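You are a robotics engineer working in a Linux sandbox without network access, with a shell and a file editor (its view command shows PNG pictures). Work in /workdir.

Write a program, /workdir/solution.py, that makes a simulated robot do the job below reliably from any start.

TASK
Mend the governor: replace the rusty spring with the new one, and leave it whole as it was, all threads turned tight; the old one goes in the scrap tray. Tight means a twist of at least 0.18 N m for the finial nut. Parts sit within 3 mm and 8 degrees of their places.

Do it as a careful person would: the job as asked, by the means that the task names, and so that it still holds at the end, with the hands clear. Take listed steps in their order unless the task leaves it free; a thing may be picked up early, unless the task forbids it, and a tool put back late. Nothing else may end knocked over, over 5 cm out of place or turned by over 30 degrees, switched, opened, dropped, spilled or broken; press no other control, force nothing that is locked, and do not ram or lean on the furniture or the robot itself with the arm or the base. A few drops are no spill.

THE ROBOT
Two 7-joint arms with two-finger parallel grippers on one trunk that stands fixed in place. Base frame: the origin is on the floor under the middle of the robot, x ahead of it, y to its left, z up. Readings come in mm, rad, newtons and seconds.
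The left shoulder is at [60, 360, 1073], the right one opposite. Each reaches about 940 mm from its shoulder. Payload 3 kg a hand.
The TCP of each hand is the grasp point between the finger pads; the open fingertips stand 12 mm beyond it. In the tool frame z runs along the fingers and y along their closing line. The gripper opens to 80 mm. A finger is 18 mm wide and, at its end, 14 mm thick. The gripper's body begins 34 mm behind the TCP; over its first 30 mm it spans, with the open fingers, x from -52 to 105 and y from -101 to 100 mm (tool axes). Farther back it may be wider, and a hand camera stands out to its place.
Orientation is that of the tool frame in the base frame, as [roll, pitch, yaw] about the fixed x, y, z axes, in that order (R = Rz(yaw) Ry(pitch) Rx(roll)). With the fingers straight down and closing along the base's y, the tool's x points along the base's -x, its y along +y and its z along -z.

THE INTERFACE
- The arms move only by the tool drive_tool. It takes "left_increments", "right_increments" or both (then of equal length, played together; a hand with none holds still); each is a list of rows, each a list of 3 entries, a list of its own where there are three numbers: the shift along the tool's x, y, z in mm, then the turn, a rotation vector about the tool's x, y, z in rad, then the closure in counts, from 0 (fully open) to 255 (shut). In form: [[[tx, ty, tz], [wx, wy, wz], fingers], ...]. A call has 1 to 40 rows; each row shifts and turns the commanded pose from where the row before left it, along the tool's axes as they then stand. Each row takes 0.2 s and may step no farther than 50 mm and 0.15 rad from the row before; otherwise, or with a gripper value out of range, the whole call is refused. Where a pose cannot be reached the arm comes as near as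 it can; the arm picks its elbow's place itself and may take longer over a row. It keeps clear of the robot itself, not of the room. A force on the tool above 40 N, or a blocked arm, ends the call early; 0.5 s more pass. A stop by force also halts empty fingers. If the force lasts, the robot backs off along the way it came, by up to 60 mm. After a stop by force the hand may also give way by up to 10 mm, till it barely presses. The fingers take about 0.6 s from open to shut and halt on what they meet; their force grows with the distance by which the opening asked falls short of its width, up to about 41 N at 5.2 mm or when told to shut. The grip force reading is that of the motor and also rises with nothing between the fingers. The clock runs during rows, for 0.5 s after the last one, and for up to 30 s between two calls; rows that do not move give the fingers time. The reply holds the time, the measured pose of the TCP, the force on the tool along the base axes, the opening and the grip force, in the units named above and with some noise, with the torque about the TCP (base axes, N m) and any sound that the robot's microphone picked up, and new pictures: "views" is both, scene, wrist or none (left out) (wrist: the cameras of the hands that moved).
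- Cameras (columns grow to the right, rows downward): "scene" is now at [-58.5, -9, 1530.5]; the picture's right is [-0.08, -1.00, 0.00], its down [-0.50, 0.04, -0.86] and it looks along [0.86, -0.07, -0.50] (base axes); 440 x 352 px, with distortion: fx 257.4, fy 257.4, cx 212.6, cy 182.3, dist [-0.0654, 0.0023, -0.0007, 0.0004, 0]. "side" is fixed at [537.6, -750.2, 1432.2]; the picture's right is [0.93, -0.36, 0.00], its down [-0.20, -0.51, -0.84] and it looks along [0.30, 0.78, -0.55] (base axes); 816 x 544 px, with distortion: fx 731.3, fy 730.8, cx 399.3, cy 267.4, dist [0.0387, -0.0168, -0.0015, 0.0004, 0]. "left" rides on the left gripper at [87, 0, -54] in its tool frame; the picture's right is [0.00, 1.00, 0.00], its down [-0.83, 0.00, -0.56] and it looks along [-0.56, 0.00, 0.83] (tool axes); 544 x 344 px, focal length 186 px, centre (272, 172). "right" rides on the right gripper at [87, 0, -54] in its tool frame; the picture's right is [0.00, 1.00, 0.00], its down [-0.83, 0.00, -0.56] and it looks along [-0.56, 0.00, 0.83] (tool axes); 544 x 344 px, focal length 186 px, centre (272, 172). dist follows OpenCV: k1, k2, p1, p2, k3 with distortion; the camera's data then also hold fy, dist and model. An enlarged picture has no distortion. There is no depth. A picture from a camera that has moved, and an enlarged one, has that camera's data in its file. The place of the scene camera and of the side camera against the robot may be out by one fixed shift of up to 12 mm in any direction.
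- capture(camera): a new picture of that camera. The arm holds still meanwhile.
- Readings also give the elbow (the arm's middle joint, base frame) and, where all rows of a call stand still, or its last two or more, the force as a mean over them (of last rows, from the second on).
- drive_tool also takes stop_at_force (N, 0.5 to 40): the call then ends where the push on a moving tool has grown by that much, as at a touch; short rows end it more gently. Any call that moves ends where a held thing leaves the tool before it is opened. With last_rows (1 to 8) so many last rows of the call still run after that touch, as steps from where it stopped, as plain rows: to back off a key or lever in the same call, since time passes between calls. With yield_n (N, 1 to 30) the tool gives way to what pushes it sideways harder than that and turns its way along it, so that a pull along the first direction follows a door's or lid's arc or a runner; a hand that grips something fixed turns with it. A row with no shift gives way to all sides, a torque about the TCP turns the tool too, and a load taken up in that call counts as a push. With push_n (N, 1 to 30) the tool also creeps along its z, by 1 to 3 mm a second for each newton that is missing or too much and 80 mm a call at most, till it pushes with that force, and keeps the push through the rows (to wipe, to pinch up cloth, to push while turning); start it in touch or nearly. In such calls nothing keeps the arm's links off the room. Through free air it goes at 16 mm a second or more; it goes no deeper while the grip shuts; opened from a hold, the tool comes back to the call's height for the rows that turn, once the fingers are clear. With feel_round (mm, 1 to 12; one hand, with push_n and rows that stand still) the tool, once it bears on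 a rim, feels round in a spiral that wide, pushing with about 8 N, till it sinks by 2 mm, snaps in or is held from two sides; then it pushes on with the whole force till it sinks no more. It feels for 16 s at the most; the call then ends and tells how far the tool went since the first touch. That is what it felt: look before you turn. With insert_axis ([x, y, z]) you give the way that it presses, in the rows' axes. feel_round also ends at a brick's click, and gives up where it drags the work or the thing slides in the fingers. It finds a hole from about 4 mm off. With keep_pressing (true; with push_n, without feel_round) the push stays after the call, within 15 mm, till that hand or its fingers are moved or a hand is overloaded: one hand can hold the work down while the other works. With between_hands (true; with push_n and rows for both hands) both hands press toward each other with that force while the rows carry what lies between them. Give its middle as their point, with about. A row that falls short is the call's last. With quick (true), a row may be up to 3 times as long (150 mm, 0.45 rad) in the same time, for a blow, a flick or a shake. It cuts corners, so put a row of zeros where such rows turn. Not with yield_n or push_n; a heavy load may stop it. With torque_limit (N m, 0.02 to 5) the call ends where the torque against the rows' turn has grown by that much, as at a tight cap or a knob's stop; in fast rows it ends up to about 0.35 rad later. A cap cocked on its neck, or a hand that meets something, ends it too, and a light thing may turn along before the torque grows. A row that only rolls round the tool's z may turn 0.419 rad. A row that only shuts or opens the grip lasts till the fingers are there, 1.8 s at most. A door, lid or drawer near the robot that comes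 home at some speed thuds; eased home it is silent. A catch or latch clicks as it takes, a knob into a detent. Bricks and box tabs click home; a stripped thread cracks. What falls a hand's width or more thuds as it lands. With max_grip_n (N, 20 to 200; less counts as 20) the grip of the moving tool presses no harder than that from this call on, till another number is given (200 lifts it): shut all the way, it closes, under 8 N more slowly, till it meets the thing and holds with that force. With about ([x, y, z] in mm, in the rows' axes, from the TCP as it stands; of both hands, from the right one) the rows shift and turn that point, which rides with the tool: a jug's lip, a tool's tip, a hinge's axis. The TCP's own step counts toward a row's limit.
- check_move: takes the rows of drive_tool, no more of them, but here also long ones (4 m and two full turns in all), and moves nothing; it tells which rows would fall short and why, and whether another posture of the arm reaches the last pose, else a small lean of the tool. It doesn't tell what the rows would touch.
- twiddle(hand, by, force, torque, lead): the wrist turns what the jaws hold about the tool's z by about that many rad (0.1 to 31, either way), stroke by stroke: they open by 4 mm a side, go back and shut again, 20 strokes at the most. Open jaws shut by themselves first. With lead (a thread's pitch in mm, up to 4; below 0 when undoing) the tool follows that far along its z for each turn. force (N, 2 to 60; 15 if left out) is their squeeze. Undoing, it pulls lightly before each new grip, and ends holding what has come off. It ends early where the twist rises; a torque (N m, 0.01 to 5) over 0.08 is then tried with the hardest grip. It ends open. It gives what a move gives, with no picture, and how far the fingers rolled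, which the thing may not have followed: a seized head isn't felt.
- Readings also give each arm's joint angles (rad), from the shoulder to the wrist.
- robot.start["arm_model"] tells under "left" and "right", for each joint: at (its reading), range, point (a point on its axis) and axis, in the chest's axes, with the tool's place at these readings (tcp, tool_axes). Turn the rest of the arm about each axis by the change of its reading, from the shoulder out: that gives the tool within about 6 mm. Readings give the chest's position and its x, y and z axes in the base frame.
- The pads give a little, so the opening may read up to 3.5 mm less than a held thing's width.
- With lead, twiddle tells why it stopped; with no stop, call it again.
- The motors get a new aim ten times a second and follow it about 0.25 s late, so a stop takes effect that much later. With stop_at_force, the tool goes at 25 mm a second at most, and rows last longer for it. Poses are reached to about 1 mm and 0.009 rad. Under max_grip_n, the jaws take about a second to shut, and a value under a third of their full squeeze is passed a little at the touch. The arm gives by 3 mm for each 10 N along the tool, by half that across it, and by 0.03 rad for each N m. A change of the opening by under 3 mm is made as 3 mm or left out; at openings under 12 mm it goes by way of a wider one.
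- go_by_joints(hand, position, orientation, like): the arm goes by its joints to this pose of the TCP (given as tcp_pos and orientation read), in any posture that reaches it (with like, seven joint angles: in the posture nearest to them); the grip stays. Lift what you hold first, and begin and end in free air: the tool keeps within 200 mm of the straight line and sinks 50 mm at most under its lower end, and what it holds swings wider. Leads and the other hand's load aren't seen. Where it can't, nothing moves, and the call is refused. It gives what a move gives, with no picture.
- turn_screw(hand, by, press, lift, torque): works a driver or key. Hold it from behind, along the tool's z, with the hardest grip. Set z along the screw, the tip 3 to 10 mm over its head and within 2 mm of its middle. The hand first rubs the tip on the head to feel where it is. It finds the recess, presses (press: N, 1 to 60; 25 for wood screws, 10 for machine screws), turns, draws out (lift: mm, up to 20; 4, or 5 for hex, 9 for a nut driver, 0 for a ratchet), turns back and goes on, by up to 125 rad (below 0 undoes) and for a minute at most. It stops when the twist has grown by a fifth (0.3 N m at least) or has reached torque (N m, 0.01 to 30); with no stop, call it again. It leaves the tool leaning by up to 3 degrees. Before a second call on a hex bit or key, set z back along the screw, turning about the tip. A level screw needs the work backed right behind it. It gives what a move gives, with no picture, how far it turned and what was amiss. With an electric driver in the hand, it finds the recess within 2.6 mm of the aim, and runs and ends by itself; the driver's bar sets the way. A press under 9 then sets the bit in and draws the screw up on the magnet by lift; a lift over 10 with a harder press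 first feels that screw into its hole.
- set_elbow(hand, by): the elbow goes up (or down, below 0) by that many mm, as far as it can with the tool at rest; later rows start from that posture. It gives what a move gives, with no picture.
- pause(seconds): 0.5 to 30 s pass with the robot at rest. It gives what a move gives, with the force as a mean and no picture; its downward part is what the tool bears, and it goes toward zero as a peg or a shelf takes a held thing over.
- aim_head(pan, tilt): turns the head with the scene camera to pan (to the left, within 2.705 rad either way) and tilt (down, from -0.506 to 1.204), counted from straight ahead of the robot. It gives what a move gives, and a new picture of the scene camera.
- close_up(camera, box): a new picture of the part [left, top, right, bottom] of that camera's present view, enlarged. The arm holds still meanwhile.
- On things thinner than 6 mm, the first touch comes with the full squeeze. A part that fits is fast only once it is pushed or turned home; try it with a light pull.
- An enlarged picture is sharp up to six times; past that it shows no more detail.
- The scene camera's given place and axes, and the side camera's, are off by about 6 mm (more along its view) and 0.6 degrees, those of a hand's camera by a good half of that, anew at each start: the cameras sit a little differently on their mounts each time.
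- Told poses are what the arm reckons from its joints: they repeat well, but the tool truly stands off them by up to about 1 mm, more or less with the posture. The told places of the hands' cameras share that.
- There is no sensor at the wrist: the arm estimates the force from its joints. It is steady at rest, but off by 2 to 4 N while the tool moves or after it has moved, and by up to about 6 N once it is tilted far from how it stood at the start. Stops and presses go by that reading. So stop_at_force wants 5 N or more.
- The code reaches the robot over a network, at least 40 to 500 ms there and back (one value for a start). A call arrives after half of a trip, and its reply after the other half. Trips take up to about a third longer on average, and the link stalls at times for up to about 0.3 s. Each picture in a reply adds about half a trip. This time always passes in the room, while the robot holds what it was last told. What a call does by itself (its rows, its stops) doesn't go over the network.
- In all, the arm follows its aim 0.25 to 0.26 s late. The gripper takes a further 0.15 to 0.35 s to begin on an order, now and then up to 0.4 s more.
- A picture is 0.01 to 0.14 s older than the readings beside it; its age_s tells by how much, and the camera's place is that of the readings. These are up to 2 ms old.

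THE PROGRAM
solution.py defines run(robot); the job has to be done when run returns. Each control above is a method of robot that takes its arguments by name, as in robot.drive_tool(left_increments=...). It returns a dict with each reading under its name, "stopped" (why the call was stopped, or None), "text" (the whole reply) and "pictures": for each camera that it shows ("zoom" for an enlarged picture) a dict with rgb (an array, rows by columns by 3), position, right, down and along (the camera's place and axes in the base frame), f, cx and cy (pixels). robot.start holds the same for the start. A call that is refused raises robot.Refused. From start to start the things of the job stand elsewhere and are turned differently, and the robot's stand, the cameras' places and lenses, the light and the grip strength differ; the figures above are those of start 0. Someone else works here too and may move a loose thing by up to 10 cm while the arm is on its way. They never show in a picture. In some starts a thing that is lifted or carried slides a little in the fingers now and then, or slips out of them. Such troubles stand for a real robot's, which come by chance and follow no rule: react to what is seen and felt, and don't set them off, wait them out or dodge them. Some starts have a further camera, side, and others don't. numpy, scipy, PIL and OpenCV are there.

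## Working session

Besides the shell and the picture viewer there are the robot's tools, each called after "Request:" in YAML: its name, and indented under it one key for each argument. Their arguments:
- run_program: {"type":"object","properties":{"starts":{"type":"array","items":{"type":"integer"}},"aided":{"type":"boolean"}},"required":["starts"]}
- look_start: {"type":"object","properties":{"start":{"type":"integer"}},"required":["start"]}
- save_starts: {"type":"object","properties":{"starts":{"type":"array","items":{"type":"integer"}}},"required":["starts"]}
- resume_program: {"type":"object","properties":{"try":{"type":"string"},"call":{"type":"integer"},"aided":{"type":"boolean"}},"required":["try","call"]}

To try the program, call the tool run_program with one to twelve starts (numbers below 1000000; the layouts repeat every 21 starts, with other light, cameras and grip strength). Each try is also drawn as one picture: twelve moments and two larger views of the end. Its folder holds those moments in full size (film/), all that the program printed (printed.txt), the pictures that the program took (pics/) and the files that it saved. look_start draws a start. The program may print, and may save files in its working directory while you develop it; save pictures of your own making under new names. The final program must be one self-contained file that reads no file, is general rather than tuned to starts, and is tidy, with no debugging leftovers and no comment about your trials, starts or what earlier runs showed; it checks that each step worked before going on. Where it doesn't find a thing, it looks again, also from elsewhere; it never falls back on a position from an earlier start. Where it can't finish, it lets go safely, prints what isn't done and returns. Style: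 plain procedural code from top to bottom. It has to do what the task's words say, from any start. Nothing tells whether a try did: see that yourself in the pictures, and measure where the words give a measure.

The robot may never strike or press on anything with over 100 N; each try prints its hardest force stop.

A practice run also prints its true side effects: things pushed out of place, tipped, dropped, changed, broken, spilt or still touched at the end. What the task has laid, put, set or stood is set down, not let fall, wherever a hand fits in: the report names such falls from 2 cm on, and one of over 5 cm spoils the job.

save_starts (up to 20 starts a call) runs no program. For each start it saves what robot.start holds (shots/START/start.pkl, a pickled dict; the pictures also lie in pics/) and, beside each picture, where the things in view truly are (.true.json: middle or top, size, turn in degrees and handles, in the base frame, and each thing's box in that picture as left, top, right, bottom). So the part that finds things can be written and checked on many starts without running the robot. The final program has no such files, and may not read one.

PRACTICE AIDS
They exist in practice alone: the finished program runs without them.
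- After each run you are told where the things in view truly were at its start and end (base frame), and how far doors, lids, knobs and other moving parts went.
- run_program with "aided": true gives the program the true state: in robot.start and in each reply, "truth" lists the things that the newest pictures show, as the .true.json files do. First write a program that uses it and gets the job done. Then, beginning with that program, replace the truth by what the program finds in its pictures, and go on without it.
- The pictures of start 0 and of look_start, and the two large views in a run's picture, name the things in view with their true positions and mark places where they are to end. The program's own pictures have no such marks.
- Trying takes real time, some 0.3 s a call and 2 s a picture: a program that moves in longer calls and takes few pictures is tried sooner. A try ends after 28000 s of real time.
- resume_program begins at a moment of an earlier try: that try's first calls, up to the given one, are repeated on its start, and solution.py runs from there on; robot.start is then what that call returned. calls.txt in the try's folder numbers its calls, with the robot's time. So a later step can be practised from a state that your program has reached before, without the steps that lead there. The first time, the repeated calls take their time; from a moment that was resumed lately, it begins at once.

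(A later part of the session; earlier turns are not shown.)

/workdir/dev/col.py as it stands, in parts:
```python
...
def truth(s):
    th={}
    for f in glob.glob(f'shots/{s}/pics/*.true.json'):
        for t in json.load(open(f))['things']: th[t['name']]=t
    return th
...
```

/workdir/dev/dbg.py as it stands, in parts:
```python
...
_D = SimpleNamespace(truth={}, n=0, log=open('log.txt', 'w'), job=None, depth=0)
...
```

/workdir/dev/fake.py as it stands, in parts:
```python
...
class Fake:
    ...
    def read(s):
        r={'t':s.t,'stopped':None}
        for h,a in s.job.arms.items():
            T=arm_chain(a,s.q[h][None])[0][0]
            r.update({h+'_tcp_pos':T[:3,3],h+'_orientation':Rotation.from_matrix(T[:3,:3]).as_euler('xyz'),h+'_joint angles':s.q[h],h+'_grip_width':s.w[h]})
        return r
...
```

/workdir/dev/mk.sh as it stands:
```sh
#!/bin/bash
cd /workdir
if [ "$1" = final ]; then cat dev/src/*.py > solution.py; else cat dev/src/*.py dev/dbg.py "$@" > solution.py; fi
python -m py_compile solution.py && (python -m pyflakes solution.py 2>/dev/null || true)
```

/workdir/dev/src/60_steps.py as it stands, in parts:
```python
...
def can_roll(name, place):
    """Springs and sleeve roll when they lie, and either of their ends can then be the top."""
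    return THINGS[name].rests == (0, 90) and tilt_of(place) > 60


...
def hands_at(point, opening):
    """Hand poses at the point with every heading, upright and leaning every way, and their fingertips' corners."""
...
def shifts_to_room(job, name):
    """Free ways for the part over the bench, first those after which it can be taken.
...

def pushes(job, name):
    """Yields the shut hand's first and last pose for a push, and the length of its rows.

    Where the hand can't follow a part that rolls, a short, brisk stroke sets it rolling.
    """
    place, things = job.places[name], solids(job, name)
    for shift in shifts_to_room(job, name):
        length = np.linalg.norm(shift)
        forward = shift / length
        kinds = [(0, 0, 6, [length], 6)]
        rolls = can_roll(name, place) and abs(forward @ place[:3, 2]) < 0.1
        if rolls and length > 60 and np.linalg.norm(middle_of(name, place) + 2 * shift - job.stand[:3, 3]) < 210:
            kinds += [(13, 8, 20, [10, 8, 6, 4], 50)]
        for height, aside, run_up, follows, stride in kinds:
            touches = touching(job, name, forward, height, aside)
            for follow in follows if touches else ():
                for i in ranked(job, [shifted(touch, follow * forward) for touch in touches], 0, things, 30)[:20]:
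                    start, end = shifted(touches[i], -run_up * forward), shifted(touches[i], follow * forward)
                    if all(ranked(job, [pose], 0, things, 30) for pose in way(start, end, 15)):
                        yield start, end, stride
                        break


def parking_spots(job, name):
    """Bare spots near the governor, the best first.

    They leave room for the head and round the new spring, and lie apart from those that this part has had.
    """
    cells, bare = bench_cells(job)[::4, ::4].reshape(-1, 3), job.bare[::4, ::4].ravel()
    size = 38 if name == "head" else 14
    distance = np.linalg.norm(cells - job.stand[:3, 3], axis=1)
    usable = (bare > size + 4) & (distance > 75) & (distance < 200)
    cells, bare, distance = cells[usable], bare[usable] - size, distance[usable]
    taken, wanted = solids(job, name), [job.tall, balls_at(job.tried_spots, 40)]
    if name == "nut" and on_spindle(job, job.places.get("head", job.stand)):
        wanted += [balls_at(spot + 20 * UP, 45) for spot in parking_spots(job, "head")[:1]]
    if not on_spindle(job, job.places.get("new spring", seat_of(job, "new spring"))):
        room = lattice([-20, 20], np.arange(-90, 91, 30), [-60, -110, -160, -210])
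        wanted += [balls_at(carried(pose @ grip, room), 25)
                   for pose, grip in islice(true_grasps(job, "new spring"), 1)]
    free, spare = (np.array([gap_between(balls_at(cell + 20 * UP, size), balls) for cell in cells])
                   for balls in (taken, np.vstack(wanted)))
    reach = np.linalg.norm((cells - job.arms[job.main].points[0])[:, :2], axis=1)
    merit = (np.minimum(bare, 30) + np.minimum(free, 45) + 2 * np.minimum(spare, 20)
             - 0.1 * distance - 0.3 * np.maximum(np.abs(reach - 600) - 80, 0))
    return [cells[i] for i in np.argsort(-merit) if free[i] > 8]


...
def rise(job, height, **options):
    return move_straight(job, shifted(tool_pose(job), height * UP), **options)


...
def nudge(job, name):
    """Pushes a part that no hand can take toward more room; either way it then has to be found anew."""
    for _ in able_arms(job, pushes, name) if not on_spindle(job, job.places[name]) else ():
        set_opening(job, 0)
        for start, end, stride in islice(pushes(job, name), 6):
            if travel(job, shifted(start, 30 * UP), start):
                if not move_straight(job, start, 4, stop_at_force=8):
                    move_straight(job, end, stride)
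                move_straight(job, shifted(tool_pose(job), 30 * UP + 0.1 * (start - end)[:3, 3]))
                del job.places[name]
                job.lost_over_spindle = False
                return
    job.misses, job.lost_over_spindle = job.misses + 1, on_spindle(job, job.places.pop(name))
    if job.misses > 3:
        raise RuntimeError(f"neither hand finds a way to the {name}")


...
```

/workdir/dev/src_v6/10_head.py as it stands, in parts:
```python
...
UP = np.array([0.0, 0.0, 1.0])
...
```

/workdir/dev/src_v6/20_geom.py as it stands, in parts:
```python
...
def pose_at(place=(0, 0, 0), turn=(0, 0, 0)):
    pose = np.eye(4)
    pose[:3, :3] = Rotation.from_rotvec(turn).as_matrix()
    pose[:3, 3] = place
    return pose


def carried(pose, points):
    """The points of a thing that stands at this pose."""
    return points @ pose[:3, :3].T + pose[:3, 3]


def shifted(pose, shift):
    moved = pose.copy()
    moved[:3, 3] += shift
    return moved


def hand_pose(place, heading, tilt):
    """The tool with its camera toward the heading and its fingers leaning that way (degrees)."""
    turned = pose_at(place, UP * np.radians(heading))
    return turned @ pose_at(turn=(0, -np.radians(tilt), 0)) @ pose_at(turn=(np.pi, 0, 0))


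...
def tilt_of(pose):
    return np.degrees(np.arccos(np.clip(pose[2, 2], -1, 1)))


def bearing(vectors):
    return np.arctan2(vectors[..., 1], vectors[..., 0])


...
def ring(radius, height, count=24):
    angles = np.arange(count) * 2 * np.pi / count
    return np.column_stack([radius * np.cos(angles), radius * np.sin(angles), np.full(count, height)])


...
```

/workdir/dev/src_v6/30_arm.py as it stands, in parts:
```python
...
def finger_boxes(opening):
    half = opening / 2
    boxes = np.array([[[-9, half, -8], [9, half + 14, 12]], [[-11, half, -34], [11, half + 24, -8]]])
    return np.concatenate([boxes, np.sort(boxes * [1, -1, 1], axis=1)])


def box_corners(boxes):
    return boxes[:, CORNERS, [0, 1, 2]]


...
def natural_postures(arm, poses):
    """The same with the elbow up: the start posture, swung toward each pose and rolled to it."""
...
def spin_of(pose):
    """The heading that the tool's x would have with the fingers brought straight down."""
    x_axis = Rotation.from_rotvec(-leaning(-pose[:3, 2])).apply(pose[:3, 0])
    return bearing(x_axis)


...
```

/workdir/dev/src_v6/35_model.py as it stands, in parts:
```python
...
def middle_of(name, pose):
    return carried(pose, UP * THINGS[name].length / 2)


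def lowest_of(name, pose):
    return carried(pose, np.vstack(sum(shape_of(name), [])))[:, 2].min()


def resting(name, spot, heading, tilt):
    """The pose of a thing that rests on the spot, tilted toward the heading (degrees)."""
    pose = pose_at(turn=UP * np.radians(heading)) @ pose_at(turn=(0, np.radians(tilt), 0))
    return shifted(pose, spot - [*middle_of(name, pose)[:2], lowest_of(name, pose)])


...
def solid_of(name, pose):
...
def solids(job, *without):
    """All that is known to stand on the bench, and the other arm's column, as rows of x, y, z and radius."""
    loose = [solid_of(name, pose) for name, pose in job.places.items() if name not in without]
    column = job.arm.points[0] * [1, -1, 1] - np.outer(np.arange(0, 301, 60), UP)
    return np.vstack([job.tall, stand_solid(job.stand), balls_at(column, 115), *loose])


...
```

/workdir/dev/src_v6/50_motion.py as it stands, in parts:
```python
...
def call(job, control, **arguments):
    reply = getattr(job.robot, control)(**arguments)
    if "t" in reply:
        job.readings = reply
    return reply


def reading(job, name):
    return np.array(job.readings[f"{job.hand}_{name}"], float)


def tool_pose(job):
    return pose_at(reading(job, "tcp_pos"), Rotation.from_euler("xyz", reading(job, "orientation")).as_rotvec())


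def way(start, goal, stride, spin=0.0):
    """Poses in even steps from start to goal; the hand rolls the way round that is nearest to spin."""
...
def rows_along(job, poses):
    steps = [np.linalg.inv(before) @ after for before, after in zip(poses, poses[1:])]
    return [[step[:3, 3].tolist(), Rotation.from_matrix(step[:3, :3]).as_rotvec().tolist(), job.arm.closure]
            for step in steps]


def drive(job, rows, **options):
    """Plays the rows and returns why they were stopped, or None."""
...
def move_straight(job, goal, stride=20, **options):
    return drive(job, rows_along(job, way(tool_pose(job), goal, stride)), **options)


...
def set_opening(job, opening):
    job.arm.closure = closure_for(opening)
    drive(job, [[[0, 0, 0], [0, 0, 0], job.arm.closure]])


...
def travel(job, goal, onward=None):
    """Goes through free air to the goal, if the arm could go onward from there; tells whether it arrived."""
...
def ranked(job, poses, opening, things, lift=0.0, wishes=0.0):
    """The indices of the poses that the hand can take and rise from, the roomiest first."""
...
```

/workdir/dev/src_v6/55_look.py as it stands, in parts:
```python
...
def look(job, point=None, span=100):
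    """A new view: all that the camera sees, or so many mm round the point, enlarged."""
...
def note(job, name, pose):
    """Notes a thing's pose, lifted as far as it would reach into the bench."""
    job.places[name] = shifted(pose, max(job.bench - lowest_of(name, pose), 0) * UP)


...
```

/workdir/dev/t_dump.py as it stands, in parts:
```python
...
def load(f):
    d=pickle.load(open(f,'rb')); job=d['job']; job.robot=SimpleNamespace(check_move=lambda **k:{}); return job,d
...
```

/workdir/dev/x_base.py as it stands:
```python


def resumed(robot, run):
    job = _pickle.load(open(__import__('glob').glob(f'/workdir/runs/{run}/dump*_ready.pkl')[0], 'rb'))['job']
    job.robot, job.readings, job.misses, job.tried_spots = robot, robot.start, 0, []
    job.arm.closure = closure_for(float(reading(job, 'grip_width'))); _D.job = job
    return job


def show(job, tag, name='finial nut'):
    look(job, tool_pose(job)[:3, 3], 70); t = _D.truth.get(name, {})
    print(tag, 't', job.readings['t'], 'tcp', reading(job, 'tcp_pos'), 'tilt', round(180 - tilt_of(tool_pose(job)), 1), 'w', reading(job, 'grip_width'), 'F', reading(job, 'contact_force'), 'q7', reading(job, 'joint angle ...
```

```bash
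cd /workdir && cp dev/src_v6/60_steps.py dev/src/60_steps.py && cat > dev/t_swing.py <<'EOF'
exec(open('dev/t_dump.py').read().split("if __name__")[0])
job,d=load('runs/059_start84/dump02_fail.pkl')
name='new spring'; th=solids(job,name); note(job,name,job.places[name]); p0=job.places[name]
def swung(hand,forward,run,back,rise_):
    pivot=pose_at(carried(hand,-back*UP))
    return shifted(pivot@pose_at(turn=np.cross(forward,UP)*run/(pivot[2,3]-job.bench))@np.linalg.inv(pivot)@hand,rise_*run*UP)
for y in map(float,sys.argv[1:]):
    place=shifted(p0,[0,y-middle_of(name,p0)[1],0]); solid,middle=solid_of(name,place),middle_of(name,place)
    hands,tips=hands_at(middle,0)
    keep=natural_postures(job.arm,hands+pose_at([-20,0,15])-np.eye(4))[1]>0
    hands,tips=hands[keep],tips[keep]
    print('y',y)
    for sgn in (1,-1):
        forward=np.array([0,sgn,0.]); row=[]
        for aside,h in ((0,3),(-4,3),(0,6)):
            offsets=np.column_stack([-12*hands[:,:2,2]+[aside,0],job.bench+h-tips[...,2].min(1)])
            behind=(solid[:,:3]@forward-solid[:,3]).min()-5-((tips+offsets[:,None])@forward).max(1)
            starts=np.array([shifted(hand,o) for hand,o in zip(hands,offsets+np.outer(behind,forward))])
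            ok=np.array(ranked(job,starts,0,th,30),int); res=[]
            for back,rise_ in ((200,0),(150,0),(200,0.2),(1e4,1.05)):
                cur=ok; far=0
                while len(cur) and far<36:
                    nxt=cur[ranked(job,[swung(s,forward,far+3,back,rise_) if back<1e3 else shifted(s,(far+3)*(forward+rise_*UP)) for s in starts[cur]],0,th,30)]
                    if not len(nxt): break
                    cur,far=nxt,far+3
                res.append(far)
            row.append(f"a{aside} h{h}: n{len(ok)} {res}")
        print('   ',sgn,' | '.join(row),flush=True)
EOF
(python dev/t_swing.py -105 -115 -128 -134 -140 > /tmp/f1.txt 2>&1 &) ; time python dev/t_swing.py -147 -155 -165 -177 -188 > /tmp/f2.txt 2>&1; sleep 10; cat /tmp/f1.txt /tmp/f2.txt
```

```text
y -105.0
    1 a0 h3: n0 [0, 0, 0, 0] | a-4 h3: n0 [0, 0, 0, 0] | a0 h6: n0 [0, 0, 0, 0]
    -1 a0 h3: n18 [33, 36, 33, 27] | a-4 h3: n30 [36, 36, 36, 27] | a0 h6: n29 [36, 36, 36, 36]
y -115.0
    1 a0 h3: n0 [0, 0, 0, 0] | a-4 h3: n0 [0, 0, 0, 0] | a0 h6: n0 [0, 0, 0, 0]
    -1 a0 h3: n12 [21, 33, 18, 18] | a-4 h3: n18 [27, 33, 30, 21] | a0 h6: n24 [36, 36, 36, 24]
y -128.0
    1 a0 h3: n2 [12, 3, 12, 6] | a-4 h3: n1 [6, 3, 6, 3] | a0 h6: n2 [12, 18, 12, 6]
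    -1 a0 h3: n5 [21, 24, 24, 15] | a-4 h3: n11 [24, 27, 24, 15] | a0 h6: n13 [24, 27, 24, 15]
y -134.0
    1 a0 h3: n2 [9, 12, 9, 3] | a-4 h3: n2 [3, 9, 3, 0] | a0 h6: n2 [9, 12, 9, 3]
    -1 a0 h3: n4 [15, 18, 15, 9] | a-4 h3: n5 [15, 18, 15, 9] | a0 h6: n4 [15, 15, 15, 9]
y -140.0
    1 a0 h3: n0 [0, 0, 0, 0] | a-4 h3: n0 [0, 0, 0, 0] | a0 h6: n2 [6, 12, 6, 3]
    -1 a0 h3: n1 [9, 9, 9, 3] | a-4 h3: n2 [9, 9, 9, 3] | a0 h6: n4 [15, 15, 15, 12]
y -147.0
    1 a0 h3: n0 [0, 0, 0, 0] | a-4 h3: n1 [3, 6, 3, 0] | a0 h6: n3 [9, 15, 9, 3]
    -1 a0 h3: n0 [0, 0, 0, 0] | a-4 h3: n2 [3, 3, 3, 3] | a0 h6: n0 [0, 0, 0, 0]
y -155.0
    1 a0 h3: n2 [27, 36, 27, 9] | a-4 h3: n7 [33, 36, 33, 12] | a0 h6: n6 [27, 36, 27, 9]
    -1 a0 h3: n0 [0, 0, 0, 0] | a-4 h3: n0 [0, 0, 0, 0] | a0 h6: n0 [0, 0, 0, 0]
y -165.0
    1 a0 h3: n8 [36, 36, 36, 21] | a-4 h3: n17 [36, 36, 36, 24] | a0 h6: n14 [36, 36, 36, 21]
    -1 a0 h3: n0 [0, 0, 0, 0] | a-4 h3: n0 [0, 0, 0, 0] | a0 h6: n0 [0, 0, 0, 0]
y -177.0
    1 a0 h3: n29 [36, 36, 36, 36] | a-4 h3: n28 [36, 36, 36, 36] | a0 h6: n40 [36, 36, 36, 36]
    -1 a0 h3: n0 [0, 0, 0, 0] | a-4 h3: n0 [0, 0, 0, 0] | a0 h6: n0 [0, 0, 0, 0]
y -188.0
    1 a0 h3: n45 [36, 36, 36, 36] | a-4 h3: n64 [36, 36, 36, 36] | a0 h6: n78 [36, 36, 36, 36]
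    -1 a0 h3: n0 [0, 0, 0, 0] | a-4 h3: n0 [0, 0, 0, 0] | a0 h6: n0 [0, 0, 0, 0]
real	4m1.417s
user	3m53.513s
sys	0m0.337s
```

```bash
cd /workdir && python - <<'EOF'
p='dev/src/60_steps.py'; s=open(p).read()
a=s.index('def pushes(job, name):'); b=s.index('def parking_spots(job, name):')
new='''def poses_behind(job, name, forward, height):
    """The poses that the shut hand can take just behind the part, its fingertips at this height."""
    place = job.places[name]
    solid, (hands, tips) = solid_of(name, place), hands_at(middle_of(name, place), 0)
    offsets = np.column_stack([-12 * hands[:, :2, 2], lowest_of(name, place) + height - tips[..., 2].min(1)])
    behind = (solid[:, :3] @ forward - solid[:, 3]).min() - 5 - ((tips + offsets[:, None]) @ forward).max(1)
    poses = [shifted(hand, offset) for hand, offset in zip(hands, offsets + np.outer(behind, forward))]
    return [poses[i] for i in ranked(job, poses, 0, solids(job, name), 30)]


def swung(hand, stroke):
    """The hand's pose after a turn at the wrist that moves its fingertips by about this stroke."""
    wrist = pose_at(carried(hand, -150 * UP))
    return wrist @ pose_at(turn=np.cross(stroke, UP) / 150) @ np.linalg.inv(wrist) @ hand


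def pushes(job, name):
    """Yields the shut hand's first and last pose for a push, and whether it is a flick.

    Where the hand can't follow a part that rolls, a short flick of the wrist sets it rolling.
    """
    place, things = job.places[name], solids(job, name)
    for shift, height in product(shifts_to_room(job, name), (3, 6)):
        length = np.linalg.norm(shift)
        forward = shift / length
        strokes = [(shifted, 5 + length)]
        rolls = can_roll(name, place) and abs(forward @ place[:3, 2]) < 0.1
        if rolls and length > 60 and np.linalg.norm(middle_of(name, place) + 2 * shift - job.stand[:3, 3]) < 210:
            strokes += [(swung, run) for run in (21, 18, 15, 12)]
        starts = poses_behind(job, name, forward, height)
        for moved, run in strokes if starts else ():
            ends = [moved(start, run * forward) for start in starts]
            for i in ranked(job, ends, 0, things, 30)[:20]:
                if all(ranked(job, [pose], 0, things, 30) for pose in way(starts[i], ends[i], 15)):
                    yield starts[i], ends[i], moved is swung
                    break


'''
s=s[:a]+new+s[b:]
old=s[s.index('        for start, end, stride in islice(pushes'):s.index('                del job.places[name]\n                job.lost_over_spindle = False')]
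s=s.replace(old,'''        for start, end, flick in islice(pushes(job, name), 6):
            if travel(job, shifted(start, 30 * UP), start):
                if not move_straight(job, start, 4, stop_at_force=8):
                    drive(job, rows_along(job, [start, end] if flick else way(start, end, 6)))
                move_straight(job, shifted(tool_pose(job), 30 * UP + 0.1 * (start - end)[:3, 3]))
''')
open(p,'w').write(s)
EOF
cat > /tmp/x.py <<'EOF'


def run(robot):
    job = resumed(robot, '061_start168')
    name = 'new spring'
    for n in ('rusty spring', 'sleeve', 'head', 'nut'): job.places.pop(n)
    set_opening(job, 0)
    for k in range(6):
        call(job, 'capture', camera='scene'); look(job)
        t = _D.truth['spring']; c = np.array(t['centre'], float)
        job.places[name] = resting(name, np.array([c[0], c[1], job.bench]), t['yaw'] + 90, 90)
        t0 = _time.process_time()
        print(k, 'spring', c, t['yaw'], 'graspable', [next(w(job, name), None) is not None for w in (true_grasps, rough_grasps)])
        want = np.sign(-150 - c[1])
        for start, end, flick in pushes(job, name):
            if not flick or np.sign((end - start)[1, 3]) != want: continue
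            if travel(job, shifted(start, 30 * UP), start):
                print('   stroke', (end - start)[:3, 3], 'z', start[2, 3], 'lean', round(180 - tilt_of(start)), round(np.degrees(bearing(-start[:3, 2]))), 'spin', round(np.degrees(spin_of(start))), 'cpu', round(_time.process_time() - t0))
                print('   ', move_straight(job, start, 4, stop_at_force=8), (tool_pose(job) - start)[:3, 3], drive(job, rows_along(job, [start, end])), (tool_pose(job) - end)[:3, 3], reading(job, 'contact_force'))
                move_straight(job, shifted(tool_pose(job), 30 * UP + 0.1 * (start - end)[:3, 3]))
                del job.places[name]
                travel(job, hand_pose([790, -190, 960], 180, 0))
                break
        else:
            print('no push'); break
    look(job); print(_D.truth['spring'])
EOF
dev/mk.sh dev/x_base.py /tmp/x.py; sed -n '/^def nudge/,/^def approach/p' dev/src/60_steps.py
```

```text
def nudge(job, name):
    """Pushes a part that no hand can take toward more room; either way it then has to be found anew."""
    for _ in able_arms(job, pushes, name) if not on_spindle(job, job.places[name]) else ():
        set_opening(job, 0)
        for start, end, flick in islice(pushes(job, name), 6):
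            if travel(job, shifted(start, 30 * UP), start):
                if not move_straight(job, start, 4, stop_at_force=8):
                    drive(job, rows_along(job, [start, end] if flick else way(start, end, 6)))
                move_straight(job, shifted(tool_pose(job), 30 * UP + 0.1 * (start - end)[:3, 3]))
                del job.places[name]
                job.lost_over_spindle = False
                return
    job.misses, job.lost_over_spindle = job.misses + 1, on_spindle(job, job.places.pop(name))
    if job.misses > 3:
        raise RuntimeError(f"neither hand finds a way to the {name}")


def approach(job, name):
```

Request:
resume_program:
  try: "061_start168"
  call: 146
  aided: true

```text
start 168: the program ran to its end; ended at 487 s after 16 calls; force stops 0; side effects: none; picture: runs/063_start168/film.png
truly, at the start (base frame, mm): spring middle [866.0, -128.0, 751.0], turned -88.0 degrees; governor sleeve middle [800.0, -155.0, 850.0], turned -90.0 degrees; three-ball governor head middle [805.0, -155.0, 886.0], turned -90.0 degrees; finial nut middle [800.0, -155.0, 925.0], turned -90.0 degrees; rusty spring middle [800.0, -155.0, 826.0], turned -90.0 degrees; scrap tray top [735.0, -5.0, 744.0], turned -90.0 degrees
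truly, at the end (base frame, mm): spring middle [868.0, -142.0, 751.0], turned 98.0 degrees; governor sleeve middle [638.0, -245.0, 750.0], turned -90.0 degrees; three-ball governor head middle [669.0, -149.0, 766.0], turned -90.0 degrees; finial nut middle [711.0, -233.0, 753.0], turned -2.0 degrees; rusty spring middle [734.0, -12.0, 758.0], turned 1.0 degrees; scrap tray top [735.0, -5.0, 744.0], turned -90.0 degrees; peg board middle [765.0, -310.0, 750.0], turned -90.0 degrees; scrap tray middle [735.0, -5.0, 752.0], turned -90.0 degrees; leaflet middle [1067.0, -163.0, 873.0], turned -89.0 degrees; red handwheel middle [825.0, 110.0, 749.0], turned -90.0 degrees; steam whistle middle [741.0, 114.0, 749.0], turned -100.0 degrees; bronze injector middle [904.0, 114.0, 749.0], turned -78.0 degrees; pressure gauge middle [650.0, 114.0, 749.0], turned -82.0 degrees; brown card box right side middle [770.0, 202.0, 741.0], turned to 0.0 degrees (shut 90.0, open 0.0)
truly, parts that move: brown card box right front ear turns from 90 (shut) to 0 (open) degrees: -0 at the start, -0 to -0 on the way, -0 at the end; brown card box right side turns from 90 (shut) to 0 (open) degrees: 0 at the start, 0 to 0 on the way, 0 at the end; brown card box right back ear turns from 90 (shut) to 0 (open) degrees: 0 at the start, 0 to 0 on the way, 0 at the end; brown card box front wall turns from 90 (shut) to 0 (open) degrees: -0 at the start, -0 to -0 on the way, -0 at the end; brown card box right lid wing turns from 90 (shut) to 0 (open) degrees: 0 at the start, 0 to 0 on the way, 0 at the end
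0 spring [ 866. -128.  751.] -88.0 graspable [False, False]
   stroke [  0.6 -18.5   6.2] z 761.1493889881792 lean 26 150 spin -90 cpu 56
    None [ 0.1  0.2 -0.8] None [-0.6 -0.4 -0.3] [1.3 1.1 1.8]
1 spring [ 868. -142.  751.] 98.0 graspable [False, False]
no push
{'name': 'spring', 'centre': [868.0, -142.0, 751.0], 'size': [22.0, 22.0, 28.0], 'yaw': 98.0, 'tilt': 90, 'foot_top_z': [736.0, 766.0]}
```

```bash
cd /workdir && python - <<'EOF'
p='dev/src/60_steps.py'; s=open(p).read()
a=s.index('def swung(hand, stroke):'); b=s.index('def pushes(job, name):')
s=s[:a]+'''def swung(hand, stroke):
    """The hand's pose after a swing of the wrist, in which its fingertips make this stroke and rise."""
    end = hand[:3, 3] + stroke + 0.7 * np.linalg.norm(stroke) * UP
    return pose_at(end, np.cross(stroke, UP) / 180) @ shifted(hand, -hand[:3, 3])


'''+s[b:]
s=s.replace("for run in (21, 18, 15, 12)]","for run in (26, 22, 18, 14)]")
open(p,'w').write(s)
EOF
dev/mk.sh dev/x_base.py /tmp/x.py
```

```text
(no output)
```

Request:
resume_program:
  try: "061_start168"
  call: 146
  aided: true

```text
start 168: the program ran to its end; ended at 662 s after 60 calls; force stops 0; side effects: none; picture: runs/064_start168/film.png
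truly, at the start (base frame, mm): spring middle [866.0, -128.0, 751.0], turned -88.0 degrees; governor sleeve middle [800.0, -155.0, 850.0], turned -90.0 degrees; three-ball governor head middle [805.0, -155.0, 886.0], turned -90.0 degrees; finial nut middle [800.0, -155.0, 925.0], turned -90.0 degrees; rusty spring middle [800.0, -155.0, 826.0], turned -90.0 degrees; scrap tray top [735.0, -5.0, 744.0], turned -90.0 degrees
truly, at the end (base frame, mm): spring middle [892.0, -203.0, 751.0], turned -79.0 degrees; governor sleeve middle [638.0, -245.0, 750.0], turned -90.0 degrees; three-ball governor head middle [669.0, -149.0, 766.0], turned -90.0 degrees; finial nut middle [711.0, -233.0, 753.0], turned -2.0 degrees; rusty spring middle [734.0, -12.0, 758.0], turned 1.0 degrees; scrap tray top [735.0, -5.0, 744.0], turned -90.0 degrees; peg board middle [765.0, -310.0, 750.0], turned -90.0 degrees; scrap tray middle [735.0, -5.0, 752.0], turned -90.0 degrees; leaflet middle [1067.0, -163.0, 873.0], turned -89.0 degrees; red handwheel middle [825.0, 110.0, 749.0], turned -90.0 degrees; steam whistle middle [741.0, 114.0, 749.0], turned -100.0 degrees; bronze injector middle [904.0, 114.0, 749.0], turned -78.0 degrees; pressure gauge middle [650.0, 114.0, 749.0], turned -82.0 degrees; brown card box right side middle [770.0, 202.0, 741.0], turned to 0.0 degrees (shut 90.0, open 0.0)
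truly, parts that move: brown card box right front ear turns from 90 (shut) to 0 (open) degrees: -0 at the start, -0 to -0 on the way, -0 at the end; brown card box right side turns from 90 (shut) to 0 (open) degrees: 0 at the start, 0 to 0 on the way, 0 at the end; brown card box right back ear turns from 90 (shut) to 0 (open) degrees: 0 at the start, 0 to 0 on the way, 0 at the end; brown card box front wall turns from 90 (shut) to 0 (open) degrees: -0 at the start, -0 to -0 on the way, -0 at the end; brown card box right lid wing turns from 90 (shut) to 0 (open) degrees: 0 at the start, 0 to 0 on the way, 0 at the end
0 spring [ 866. -128.  751.] -88.0 graspable [False, False]
   stroke [  0.6 -18.   12.6] z 761.1493889881792 lean 26 150 spin -90 cpu 50
    None [-0.1  0.1 -0.6] None [-1.1 -0.7 -1.7] [ 1.  -0.2  1.3]
1 spring [ 871. -179.  751.] -85.0 graspable [False, False]
   stroke [-2.3 25.9 18.2] z 761.7138318018051 lean 14 -130 spin 180 cpu 118
    None [ 0.1  0.2 -0.3] None [-0.4  0.1  0.3] [-1.2 -1.5 -1.2]
2 spring [865. -86. 751.] 94.0 graspable [False, False]
   stroke [  1.8 -25.9  18.2] z 759.6682029965452 lean 26 -170 spin -150 cpu 81
    None [-0.7 -0.4 -0.4] None [-0.8  0.1 -0.6] [ 1.   0.5 -0.4]
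3 spring [ 887. -259.  751.] -83.0 graspable [True, True]
   stroke [-3.2 25.8 18.2] z 758.5651274123562 lean 20 -180 spin 165 cpu 117
    None [-0.1  0.  -0.5] None [-0.9  0.8 -1.7] [ 0.3  0.6 -0.8]
4 spring [870. -87. 751.] 96.0 graspable [False, False]
   stroke [  2.7 -25.9  18.2] z 759.6682029965452 lean 26 -170 spin -150 cpu 43
    None [ 0.1 -0.6 -0.3] None [ 0.5 -0.7  0.1] [ 0.6 -0.3  0.8]
5 spring [ 892. -203.  751.] -79.0 graspable [False, True]
no push
{'name': 'spring', 'centre': [892.0, -203.0, 751.0], 'size': [22.0, 22.0, 28.0], 'yaw': -79.0, 'tilt': 90, 'foot_top_z': [738.0, 764.0]}
```

```bash
cd /workdir && cat > dev/t_swing.py <<'EOF'
exec(open('dev/t_dump.py').read().split("if __name__")[0])
job,d=load('runs/059_start84/dump02_fail.pkl')
name='new spring'; th=solids(job,name); note(job,name,job.places[name]); p0=job.places[name]
def sw(hand,stroke,back):
    end = hand[:3, 3] + stroke + 0.7 * np.linalg.norm(stroke) * UP
    return pose_at(end, np.cross(stroke, UP) / back) @ shifted(hand, -hand[:3, 3])
for y in map(float,sys.argv[1:]):
    job.places[name]=shifted(p0,[0,y-middle_of(name,p0)[1],0])
    for sgn in (1,-1):
        forward=np.array([0,sgn,0.]); row=[]
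        for h in (3,6):
            starts=np.array(poses_behind(job,name,forward,h)); res=[]
            for back in (180,150,120,100,80):
                cur=np.arange(len(starts)); far=0
                while len(cur) and far<30:
                    nxt=cur[ranked(job,[sw(s,forward*(far+2),back) for s in starts[cur]],0,th,30)]
                    if not len(nxt): break
                    cur,far=nxt,far+2
                res.append(far)
            row.append(f"h{h}: n{len(starts)} {res}")
        print(y,sgn,' | '.join(row),flush=True)
EOF
(python dev/t_swing.py -120 -128 -134 > /tmp/f1.txt 2>&1 &) ; time python dev/t_swing.py -140 -147 -153 > /tmp/f2.txt 2>&1; sleep 15; cat /tmp/f1.txt /tmp/f2.txt
```

```text
-120.0 1 h3: n0 [0, 0, 0, 0, 0] | h6: n0 [0, 0, 0, 0, 0]
-120.0 -1 h3: n8 [26, 28, 30, 30, 28] | h6: n18 [30, 28, 30, 30, 30]
-128.0 1 h3: n2 [10, 12, 6, 2, 0] | h6: n2 [10, 12, 24, 12, 6]
-128.0 -1 h3: n5 [22, 22, 24, 14, 6] | h6: n13 [22, 24, 24, 20, 20]
-134.0 1 h3: n2 [8, 10, 18, 30, 18] | h6: n2 [8, 10, 18, 30, 22]
-134.0 -1 h3: n4 [14, 14, 16, 16, 12] | h6: n4 [14, 14, 16, 16, 14]
-140.0 1 h3: n0 [0, 0, 0, 0, 0] | h6: n2 [6, 10, 18, 30, 26]
-140.0 -1 h3: n1 [8, 8, 8, 8, 8] | h6: n4 [14, 14, 14, 8, 8]
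-147.0 1 h3: n0 [0, 0, 0, 0, 0] | h6: n3 [8, 10, 22, 30, 30]
-147.0 -1 h3: n0 [0, 0, 0, 0, 0] | h6: n0 [0, 0, 0, 0, 0]
-153.0 1 h3: n2 [22, 28, 30, 30, 30] | h6: n5 [22, 28, 30, 30, 30]
-153.0 -1 h3: n0 [0, 0, 0, 0, 0] | h6: n0 [0, 0, 0, 0, 0]
real	1m29.862s
user	1m16.728s
sys	0m0.138s
```

```bash
cd /workdir && sed -i 's|np.cross(stroke, UP) / 180)|np.cross(stroke, UP) / 120)|; s|for run in (26, 22, 18, 14)|for run in (24, 22, 20, 18, 16)|; s|else way(start, end, 6)))|else way(start, end, 6)), quick=flick)|' dev/src/60_steps.py && grep -n "quick\|/ 120\|for run in" dev/src/60_steps.py && dev/mk.sh dev/x_base.py /tmp/x.py
```

```text
123:    return pose_at(end, np.cross(stroke, UP) / 120) @ shifted(hand, -hand[:3, 3])
138:            strokes += [(swung, run) for run in (24, 22, 20, 18, 16)]
286:                    drive(job, rows_along(job, [start, end] if flick else way(start, end, 6)), quick=flick)
```

Request:
resume_program:
  try: "061_start168"
  call: 146
  aided: true

```text
start 168: the program crashed; ended at 447 s after 9 calls; force stops 0; side effects: none; picture: runs/065_start168/film.png
truly, at the start (base frame, mm): spring middle [866.0, -128.0, 751.0], turned -88.0 degrees; governor sleeve middle [800.0, -155.0, 850.0], turned -90.0 degrees; three-ball governor head middle [805.0, -155.0, 886.0], turned -90.0 degrees; finial nut middle [800.0, -155.0, 925.0], turned -90.0 degrees; rusty spring middle [800.0, -155.0, 826.0], turned -90.0 degrees; scrap tray top [735.0, -5.0, 744.0], turned -90.0 degrees
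truly, at the end (base frame, mm): spring middle [866.0, -128.0, 751.0], turned -88.0 degrees; governor sleeve middle [638.0, -245.0, 750.0], turned -90.0 degrees; three-ball governor head middle [669.0, -149.0, 766.0], turned -90.0 degrees; finial nut middle [711.0, -233.0, 753.0], turned -2.0 degrees; rusty spring middle [734.0, -12.0, 758.0], turned 1.0 degrees; scrap tray top [735.0, -5.0, 744.0], turned -90.0 degrees; scrap tray middle [735.0, -5.0, 752.0], turned -90.0 degrees; red handwheel middle [825.0, 110.0, 749.0], turned -90.0 degrees; leaflet middle [1067.0, -163.0, 873.0], turned -89.0 degrees; bronze injector middle [904.0, 114.0, 749.0], turned -78.0 degrees; peg board middle [765.0, -310.0, 750.0], turned -90.0 degrees; steam whistle middle [741.0, 114.0, 749.0], turned -100.0 degrees; pressure gauge middle [650.0, 114.0, 749.0], turned -82.0 degrees; brown card box right back ear middle [858.0, 202.0, 741.0], turned to 0.0 degrees (shut 90.0, open 0.0); brown card box right side middle [770.0, 202.0, 741.0], turned to 0.0 degrees (shut 90.0, open 0.0); brown card box right lid wing middle [944.0, 212.0, 741.0], turned to 0.0 degrees (shut 90.0, open 0.0)
truly, parts that move: brown card box right front ear turns from 90 (shut) to 0 (open) degrees: -0 at the start, -0 to -0 on the way, -0 at the end; brown card box right side turns from 90 (shut) to 0 (open) degrees: 0 at the start, 0 to 0 on the way, 0 at the end; brown card box right back ear turns from 90 (shut) to 0 (open) degrees: 0 at the start, 0 to 0 on the way, 0 at the end; brown card box front wall turns from 90 (shut) to 0 (open) degrees: -0 at the start, -0 to -0 on the way, -0 at the end; brown card box right lid wing turns from 90 (shut) to 0 (open) degrees: 0 at the start, 0 to 0 on the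 way, 0 at the end
0 spring [ 866. -128.  751.] -88.0 graspable [False, False]
   stroke [  0.8 -22.   15.4] z 761.1493889881792 lean 26 150 spin -90 cpu 59
Traceback (most recent call last):
  File "solution.py", line 1697, in run
    print('   ', move_straight(job, start, 4, stop_at_force=8), (tool_pose(job) - start)[:3, 3], drive(job, rows_along(job, [start, end])), (tool_pose(job) - end)[:3, 3], reading(job, 'contact_force'))
                                                                                                 ~~~~~^^^^^^^^^^^^^^^^^^^^^^^^^^^^^^^^^^^^
  File "solution.py", line 711, in drive
    reply = call(job, "drive_tool", **{f"{job.hand}_increments": rows[first:first + 40]}, **options)
  File "solution.py", line 1597, in call
    r = _call(job, control, **kw); _D.calls += 1
  File "solution.py", line 677, in call
    reply = getattr(job.robot, control)(**arguments)
Refused: row 1 steps farther than a row can; nothing moved
```

```bash
cd /workdir && sed -i 's|drive(job, rows_along(job, \[start, end\]))|drive(job, rows_along(job, [start, end]), quick=True)|' /tmp/x.py && dev/mk.sh dev/x_base.py /tmp/x.py
```

```text
(no output)
```

Request:
resume_program:
  try: "061_start168"
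  call: 146
  aided: true

```text
start 168: the program ran to its end; ended at 487 s after 16 calls; force stops 0; side effects: none; picture: runs/066_start168/film.png
truly, at the start (base frame, mm): spring middle [866.0, -128.0, 751.0], turned -88.0 degrees; governor sleeve middle [800.0, -155.0, 850.0], turned -90.0 degrees; three-ball governor head middle [805.0, -155.0, 886.0], turned -90.0 degrees; finial nut middle [800.0, -155.0, 925.0], turned -90.0 degrees; rusty spring middle [800.0, -155.0, 826.0], turned -90.0 degrees; scrap tray top [735.0, -5.0, 744.0], turned -90.0 degrees
truly, at the end (base frame, mm): spring middle [878.0, -190.0, 751.0], turned -80.0 degrees; governor sleeve middle [638.0, -245.0, 750.0], turned -90.0 degrees; three-ball governor head middle [669.0, -149.0, 766.0], turned -90.0 degrees; finial nut middle [711.0, -233.0, 753.0], turned -2.0 degrees; rusty spring middle [734.0, -12.0, 758.0], turned 1.0 degrees; scrap tray top [735.0, -5.0, 744.0], turned -90.0 degrees; peg board middle [765.0, -310.0, 750.0], turned -90.0 degrees; scrap tray middle [735.0, -5.0, 752.0], turned -90.0 degrees; leaflet middle [1067.0, -163.0, 873.0], turned -89.0 degrees; red handwheel middle [825.0, 110.0, 749.0], turned -90.0 degrees; steam whistle middle [741.0, 114.0, 749.0], turned -100.0 degrees; bronze injector middle [904.0, 114.0, 749.0], turned -78.0 degrees; pressure gauge middle [650.0, 114.0, 749.0], turned -82.0 degrees; brown card box right side middle [770.0, 202.0, 741.0], turned to 0.0 degrees (shut 90.0, open 0.0)
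truly, parts that move: brown card box right front ear turns from 90 (shut) to 0 (open) degrees: -0 at the start, -0 to -0 on the way, -0 at the end; brown card box right side turns from 90 (shut) to 0 (open) degrees: 0 at the start, 0 to 0 on the way, 0 at the end; brown card box right back ear turns from 90 (shut) to 0 (open) degrees: 0 at the start, 0 to 0 on the way, 0 at the end; brown card box front wall turns from 90 (shut) to 0 (open) degrees: -0 at the start, -0 to -0 on the way, -0 at the end; brown card box right lid wing turns from 90 (shut) to 0 (open) degrees: 0 at the start, 0 to 0 on the way, 0 at the end
0 spring [ 866. -128.  751.] -88.0 graspable [False, False]
   stroke [  0.8 -22.   15.4] z 761.1493889881792 lean 26 150 spin -90 cpu 59
    None [-0.2  0.6 -1.1] None [-0.   0.6 -1.4] [1.5 0.  0.8]
1 spring [ 878. -190.  751.] -80.0 graspable [False, False]
no push
{'name': 'spring', 'centre': [878.0, -190.0, 751.0], 'size': [22.0, 22.0, 28.0], 'yaw': -80.0, 'tilt': 90, 'foot_top_z': [736.0, 766.0]}
```

```bash
cd /workdir && cat > dev/t_swing.py <<'EOF'
exec(open('dev/t_dump.py').read().split("if __name__")[0])
job,d=load('runs/059_start84/dump02_fail.pkl')
name='new spring'; th=solids(job,name); note(job,name,job.places[name]); p0=job.places[name]
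def sw(hand,stroke,back,ratio):
    end = hand[:3, 3] + stroke + ratio * np.linalg.norm(stroke) * UP
    return pose_at(end, np.cross(stroke, UP) / back) @ shifted(hand, -hand[:3, 3])
for y in map(float,sys.argv[1:]):
    job.places[name]=shifted(p0,[0,y-middle_of(name,p0)[1],0])
    for sgn in (-1,):
        forward=np.array([0,sgn,0.])
        for h in (3,):
            starts=np.array(poses_behind(job,name,forward,h))
            for i,s in enumerate(starts):
                c=carried(s,box_corners(finger_boxes(0)[::2]).reshape(-1,3)); lead=c[(c@(forward-UP)).argmax()]
                res=[]
                for ratio,back in product((0.9,1.05),(180,150,120)):
                    far=0
                    while far<40 and ranked(job,[sw(s,forward*(far+2),back,ratio)],0,th,30): far+=2
                    res.append(far)
                print(y,'lean',round(180-tilt_of(s)),round(np.degrees(bearing(-s[:3,2]))),'spin',round(np.degrees(spin_of(s))),'lead',lead-middle_of(name,job.places[name]),res,flush=True)
EOF
python dev/t_swing.py -128 -126.5
```

```text
-128.0 lean 26 150 spin -90 lead [-13.33  16.15  -3.85] [24, 24, 24, 22, 22, 22]
-128.0 lean 26 150 spin -75 lead [-10.88  16.15  -2.22] [6, 6, 8, 6, 8, 8]
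-128.0 lean 26 150 spin 105 lead [-10.88  16.15  -2.22] [6, 6, 8, 6, 8, 8]
-128.0 lean 26 150 spin 90 lead [-13.33  16.15  -3.85] [24, 24, 14, 22, 22, 16]
-128.0 lean 20 160 spin 90 lead [-13.43  16.15  -5.69] [4, 6, 18, 4, 6, 20]
-126.5 lean 26 150 spin -90 lead [-13.33  16.15  -3.85] [24, 24, 26, 24, 24, 24]
-126.5 lean 26 150 spin -75 lead [-10.88  16.15  -2.22] [8, 10, 10, 10, 10, 10]
-126.5 lean 26 160 spin -90 lead [-13.04  16.15  -5.1 ] [6, 10, 22, 6, 10, 22]
-126.5 lean 26 150 spin 105 lead [-10.88  16.15  -2.22] [8, 10, 10, 10, 10, 10]
-126.5 lean 26 150 spin 90 lead [-13.33  16.15  -3.85] [24, 24, 10, 24, 24, 12]
-126.5 lean 20 160 spin 90 lead [-13.43  16.15  -5.69] [8, 12, 22, 8, 12, 20]
-126.5 lean 26 160 spin 90 lead [-13.04  16.15  -5.1 ] [20, 20, 22, 20, 20, 22]
```

```bash
cd /workdir && cat > dev/t_why.py <<'EOF'
exec(open('dev/t_dump.py').read().split("if __name__")[0])
job,d=load('runs/061_start168/dump01_ready.pkl'); name='new spring'
for n in ('rusty spring', 'sleeve', 'head', 'nut'): job.places.pop(n)
x,y,yaw=map(float,sys.argv[1:4])
job.places[name]=place=resting(name,np.array([x,y,job.bench]),yaw+90,90)
print('grasp',[next(w(job,name),None) is not None for w in (true_grasps,rough_grasps)])
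sh=shifts_to_room(job,name); print([s[:2].round().tolist() for s in sh])
for f in carried(pose_at(turn=UP*bearing(place[:3,2])),ring(1,0,4)):
    print(f,[len(poses_behind(job,name,f,h)) for h in (3,6)],flush=True)
for s,e,fl in islice(pushes(job,name),4): print((e-s)[:3,3],fl,flush=True)
EOF
(python dev/t_why.py 878 -190 -80 > /tmp/f1.txt 2>&1 &); python dev/t_why.py 874 -180 -83; sleep 20; cat /tmp/f1.txt
```

```text
grasp [False, False]
[[7.0, -55.0], [4.0, -30.0], [2.0, -15.0], [-15.0, -2.0], [15.0, 2.0], [30.0, 4.0], [-2.0, 15.0], [-4.0, 30.0], [-11.0, 89.0], [55.0, 7.0]]
[0.99 0.12 0.  ] [0, 0]
[-0.12  0.99  0.  ] [10, 12]
[-0.99 -0.12  0.  ] [0, 2]
[ 0.12 -0.99  0.  ] [0, 0]
[-2.92 23.82 16.8 ] True
[-2.68 21.84 15.4 ] True
[-2.44 19.85 14.  ] True
[-2.19 17.87 12.6 ] True
grasp [False, False]
[[10.0, -54.0], [5.0, -30.0], [3.0, -15.0], [-15.0, -3.0], [15.0, 3.0], [30.0, 5.0], [-3.0, 15.0], [-5.0, 30.0], [54.0, 10.0]]
[0.98 0.17 0.  ] [0, 4]
[-0.17  0.98  0.  ] [27, 46]
[-0.98 -0.17  0.  ] [2, 3]
[ 0.17 -0.98  0.  ] [1, 1]
[-3.47 19.7   0.  ] False
[-3.47 19.7   0.  ] False
```

```bash
cd /workdir && sed -i 's|np.cross(stroke, UP) / 120)|np.cross(stroke, UP) / 150)|; s|stroke + 0.7 \* np|stroke + 0.95 * np|' dev/src/60_steps.py && sed -i 's|range(6)|range(4)|' /tmp/x.py && dev/mk.sh dev/x_base.py /tmp/x.py
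```

```text
(no output)
```

Request:
resume_program:
  try: "061_start168"
  call: 146
  aided: true

```text
start 168: the program ran to its end; ended at 487 s after 16 calls; force stops 0; side effects: none; picture: runs/067_start168/film.png
truly, at the start (base frame, mm): spring middle [866.0, -128.0, 751.0], turned -88.0 degrees; governor sleeve middle [800.0, -155.0, 850.0], turned -90.0 degrees; three-ball governor head middle [805.0, -155.0, 886.0], turned -90.0 degrees; finial nut middle [800.0, -155.0, 925.0], turned -90.0 degrees; rusty spring middle [800.0, -155.0, 826.0], turned -90.0 degrees; scrap tray top [735.0, -5.0, 744.0], turned -90.0 degrees
truly, at the end (base frame, mm): spring middle [883.0, -207.0, 751.0], turned 102.0 degrees; governor sleeve middle [638.0, -245.0, 750.0], turned -90.0 degrees; three-ball governor head middle [669.0, -149.0, 766.0], turned -90.0 degrees; finial nut middle [711.0, -233.0, 753.0], turned -2.0 degrees; rusty spring middle [734.0, -12.0, 758.0], turned 1.0 degrees; scrap tray top [735.0, -5.0, 744.0], turned -90.0 degrees; peg board middle [765.0, -310.0, 750.0], turned -90.0 degrees; scrap tray middle [735.0, -5.0, 752.0], turned -90.0 degrees; leaflet middle [1067.0, -163.0, 873.0], turned -89.0 degrees; red handwheel middle [825.0, 110.0, 749.0], turned -90.0 degrees; steam whistle middle [741.0, 114.0, 749.0], turned -100.0 degrees; bronze injector middle [904.0, 114.0, 749.0], turned -78.0 degrees; pressure gauge middle [650.0, 114.0, 749.0], turned -82.0 degrees; brown card box right side middle [770.0, 202.0, 741.0], turned to 0.0 degrees (shut 90.0, open 0.0)
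truly, parts that move: brown card box right front ear turns from 90 (shut) to 0 (open) degrees: -0 at the start, -0 to -0 on the way, -0 at the end; brown card box right side turns from 90 (shut) to 0 (open) degrees: 0 at the start, 0 to 0 on the way, 0 at the end; brown card box right back ear turns from 90 (shut) to 0 (open) degrees: 0 at the start, 0 to 0 on the way, 0 at the end; brown card box front wall turns from 90 (shut) to 0 (open) degrees: -0 at the start, -0 to -0 on the way, -0 at the end; brown card box right lid wing turns from 90 (shut) to 0 (open) degrees: 0 at the start, 0 to 0 on the way, 0 at the end
0 spring [ 866. -128.  751.] -88.0 graspable [False, False]
   stroke [  0.8 -22.   20.9] z 761.1493889881792 lean 26 150 spin -90 cpu 49
    None [0.1 0.8 0.1] None [-0.2  1.1  0.1] [0.2 0.1 0.6]
1 spring [ 883. -207.  751.] 102.0 graspable [False, True]
no push
{'name': 'spring', 'centre': [883.0, -207.0, 751.0], 'size': [22.0, 22.0, 28.0], 'yaw': 102.0, 'tilt': 90, 'foot_top_z': [736.0, 766.0]}
```

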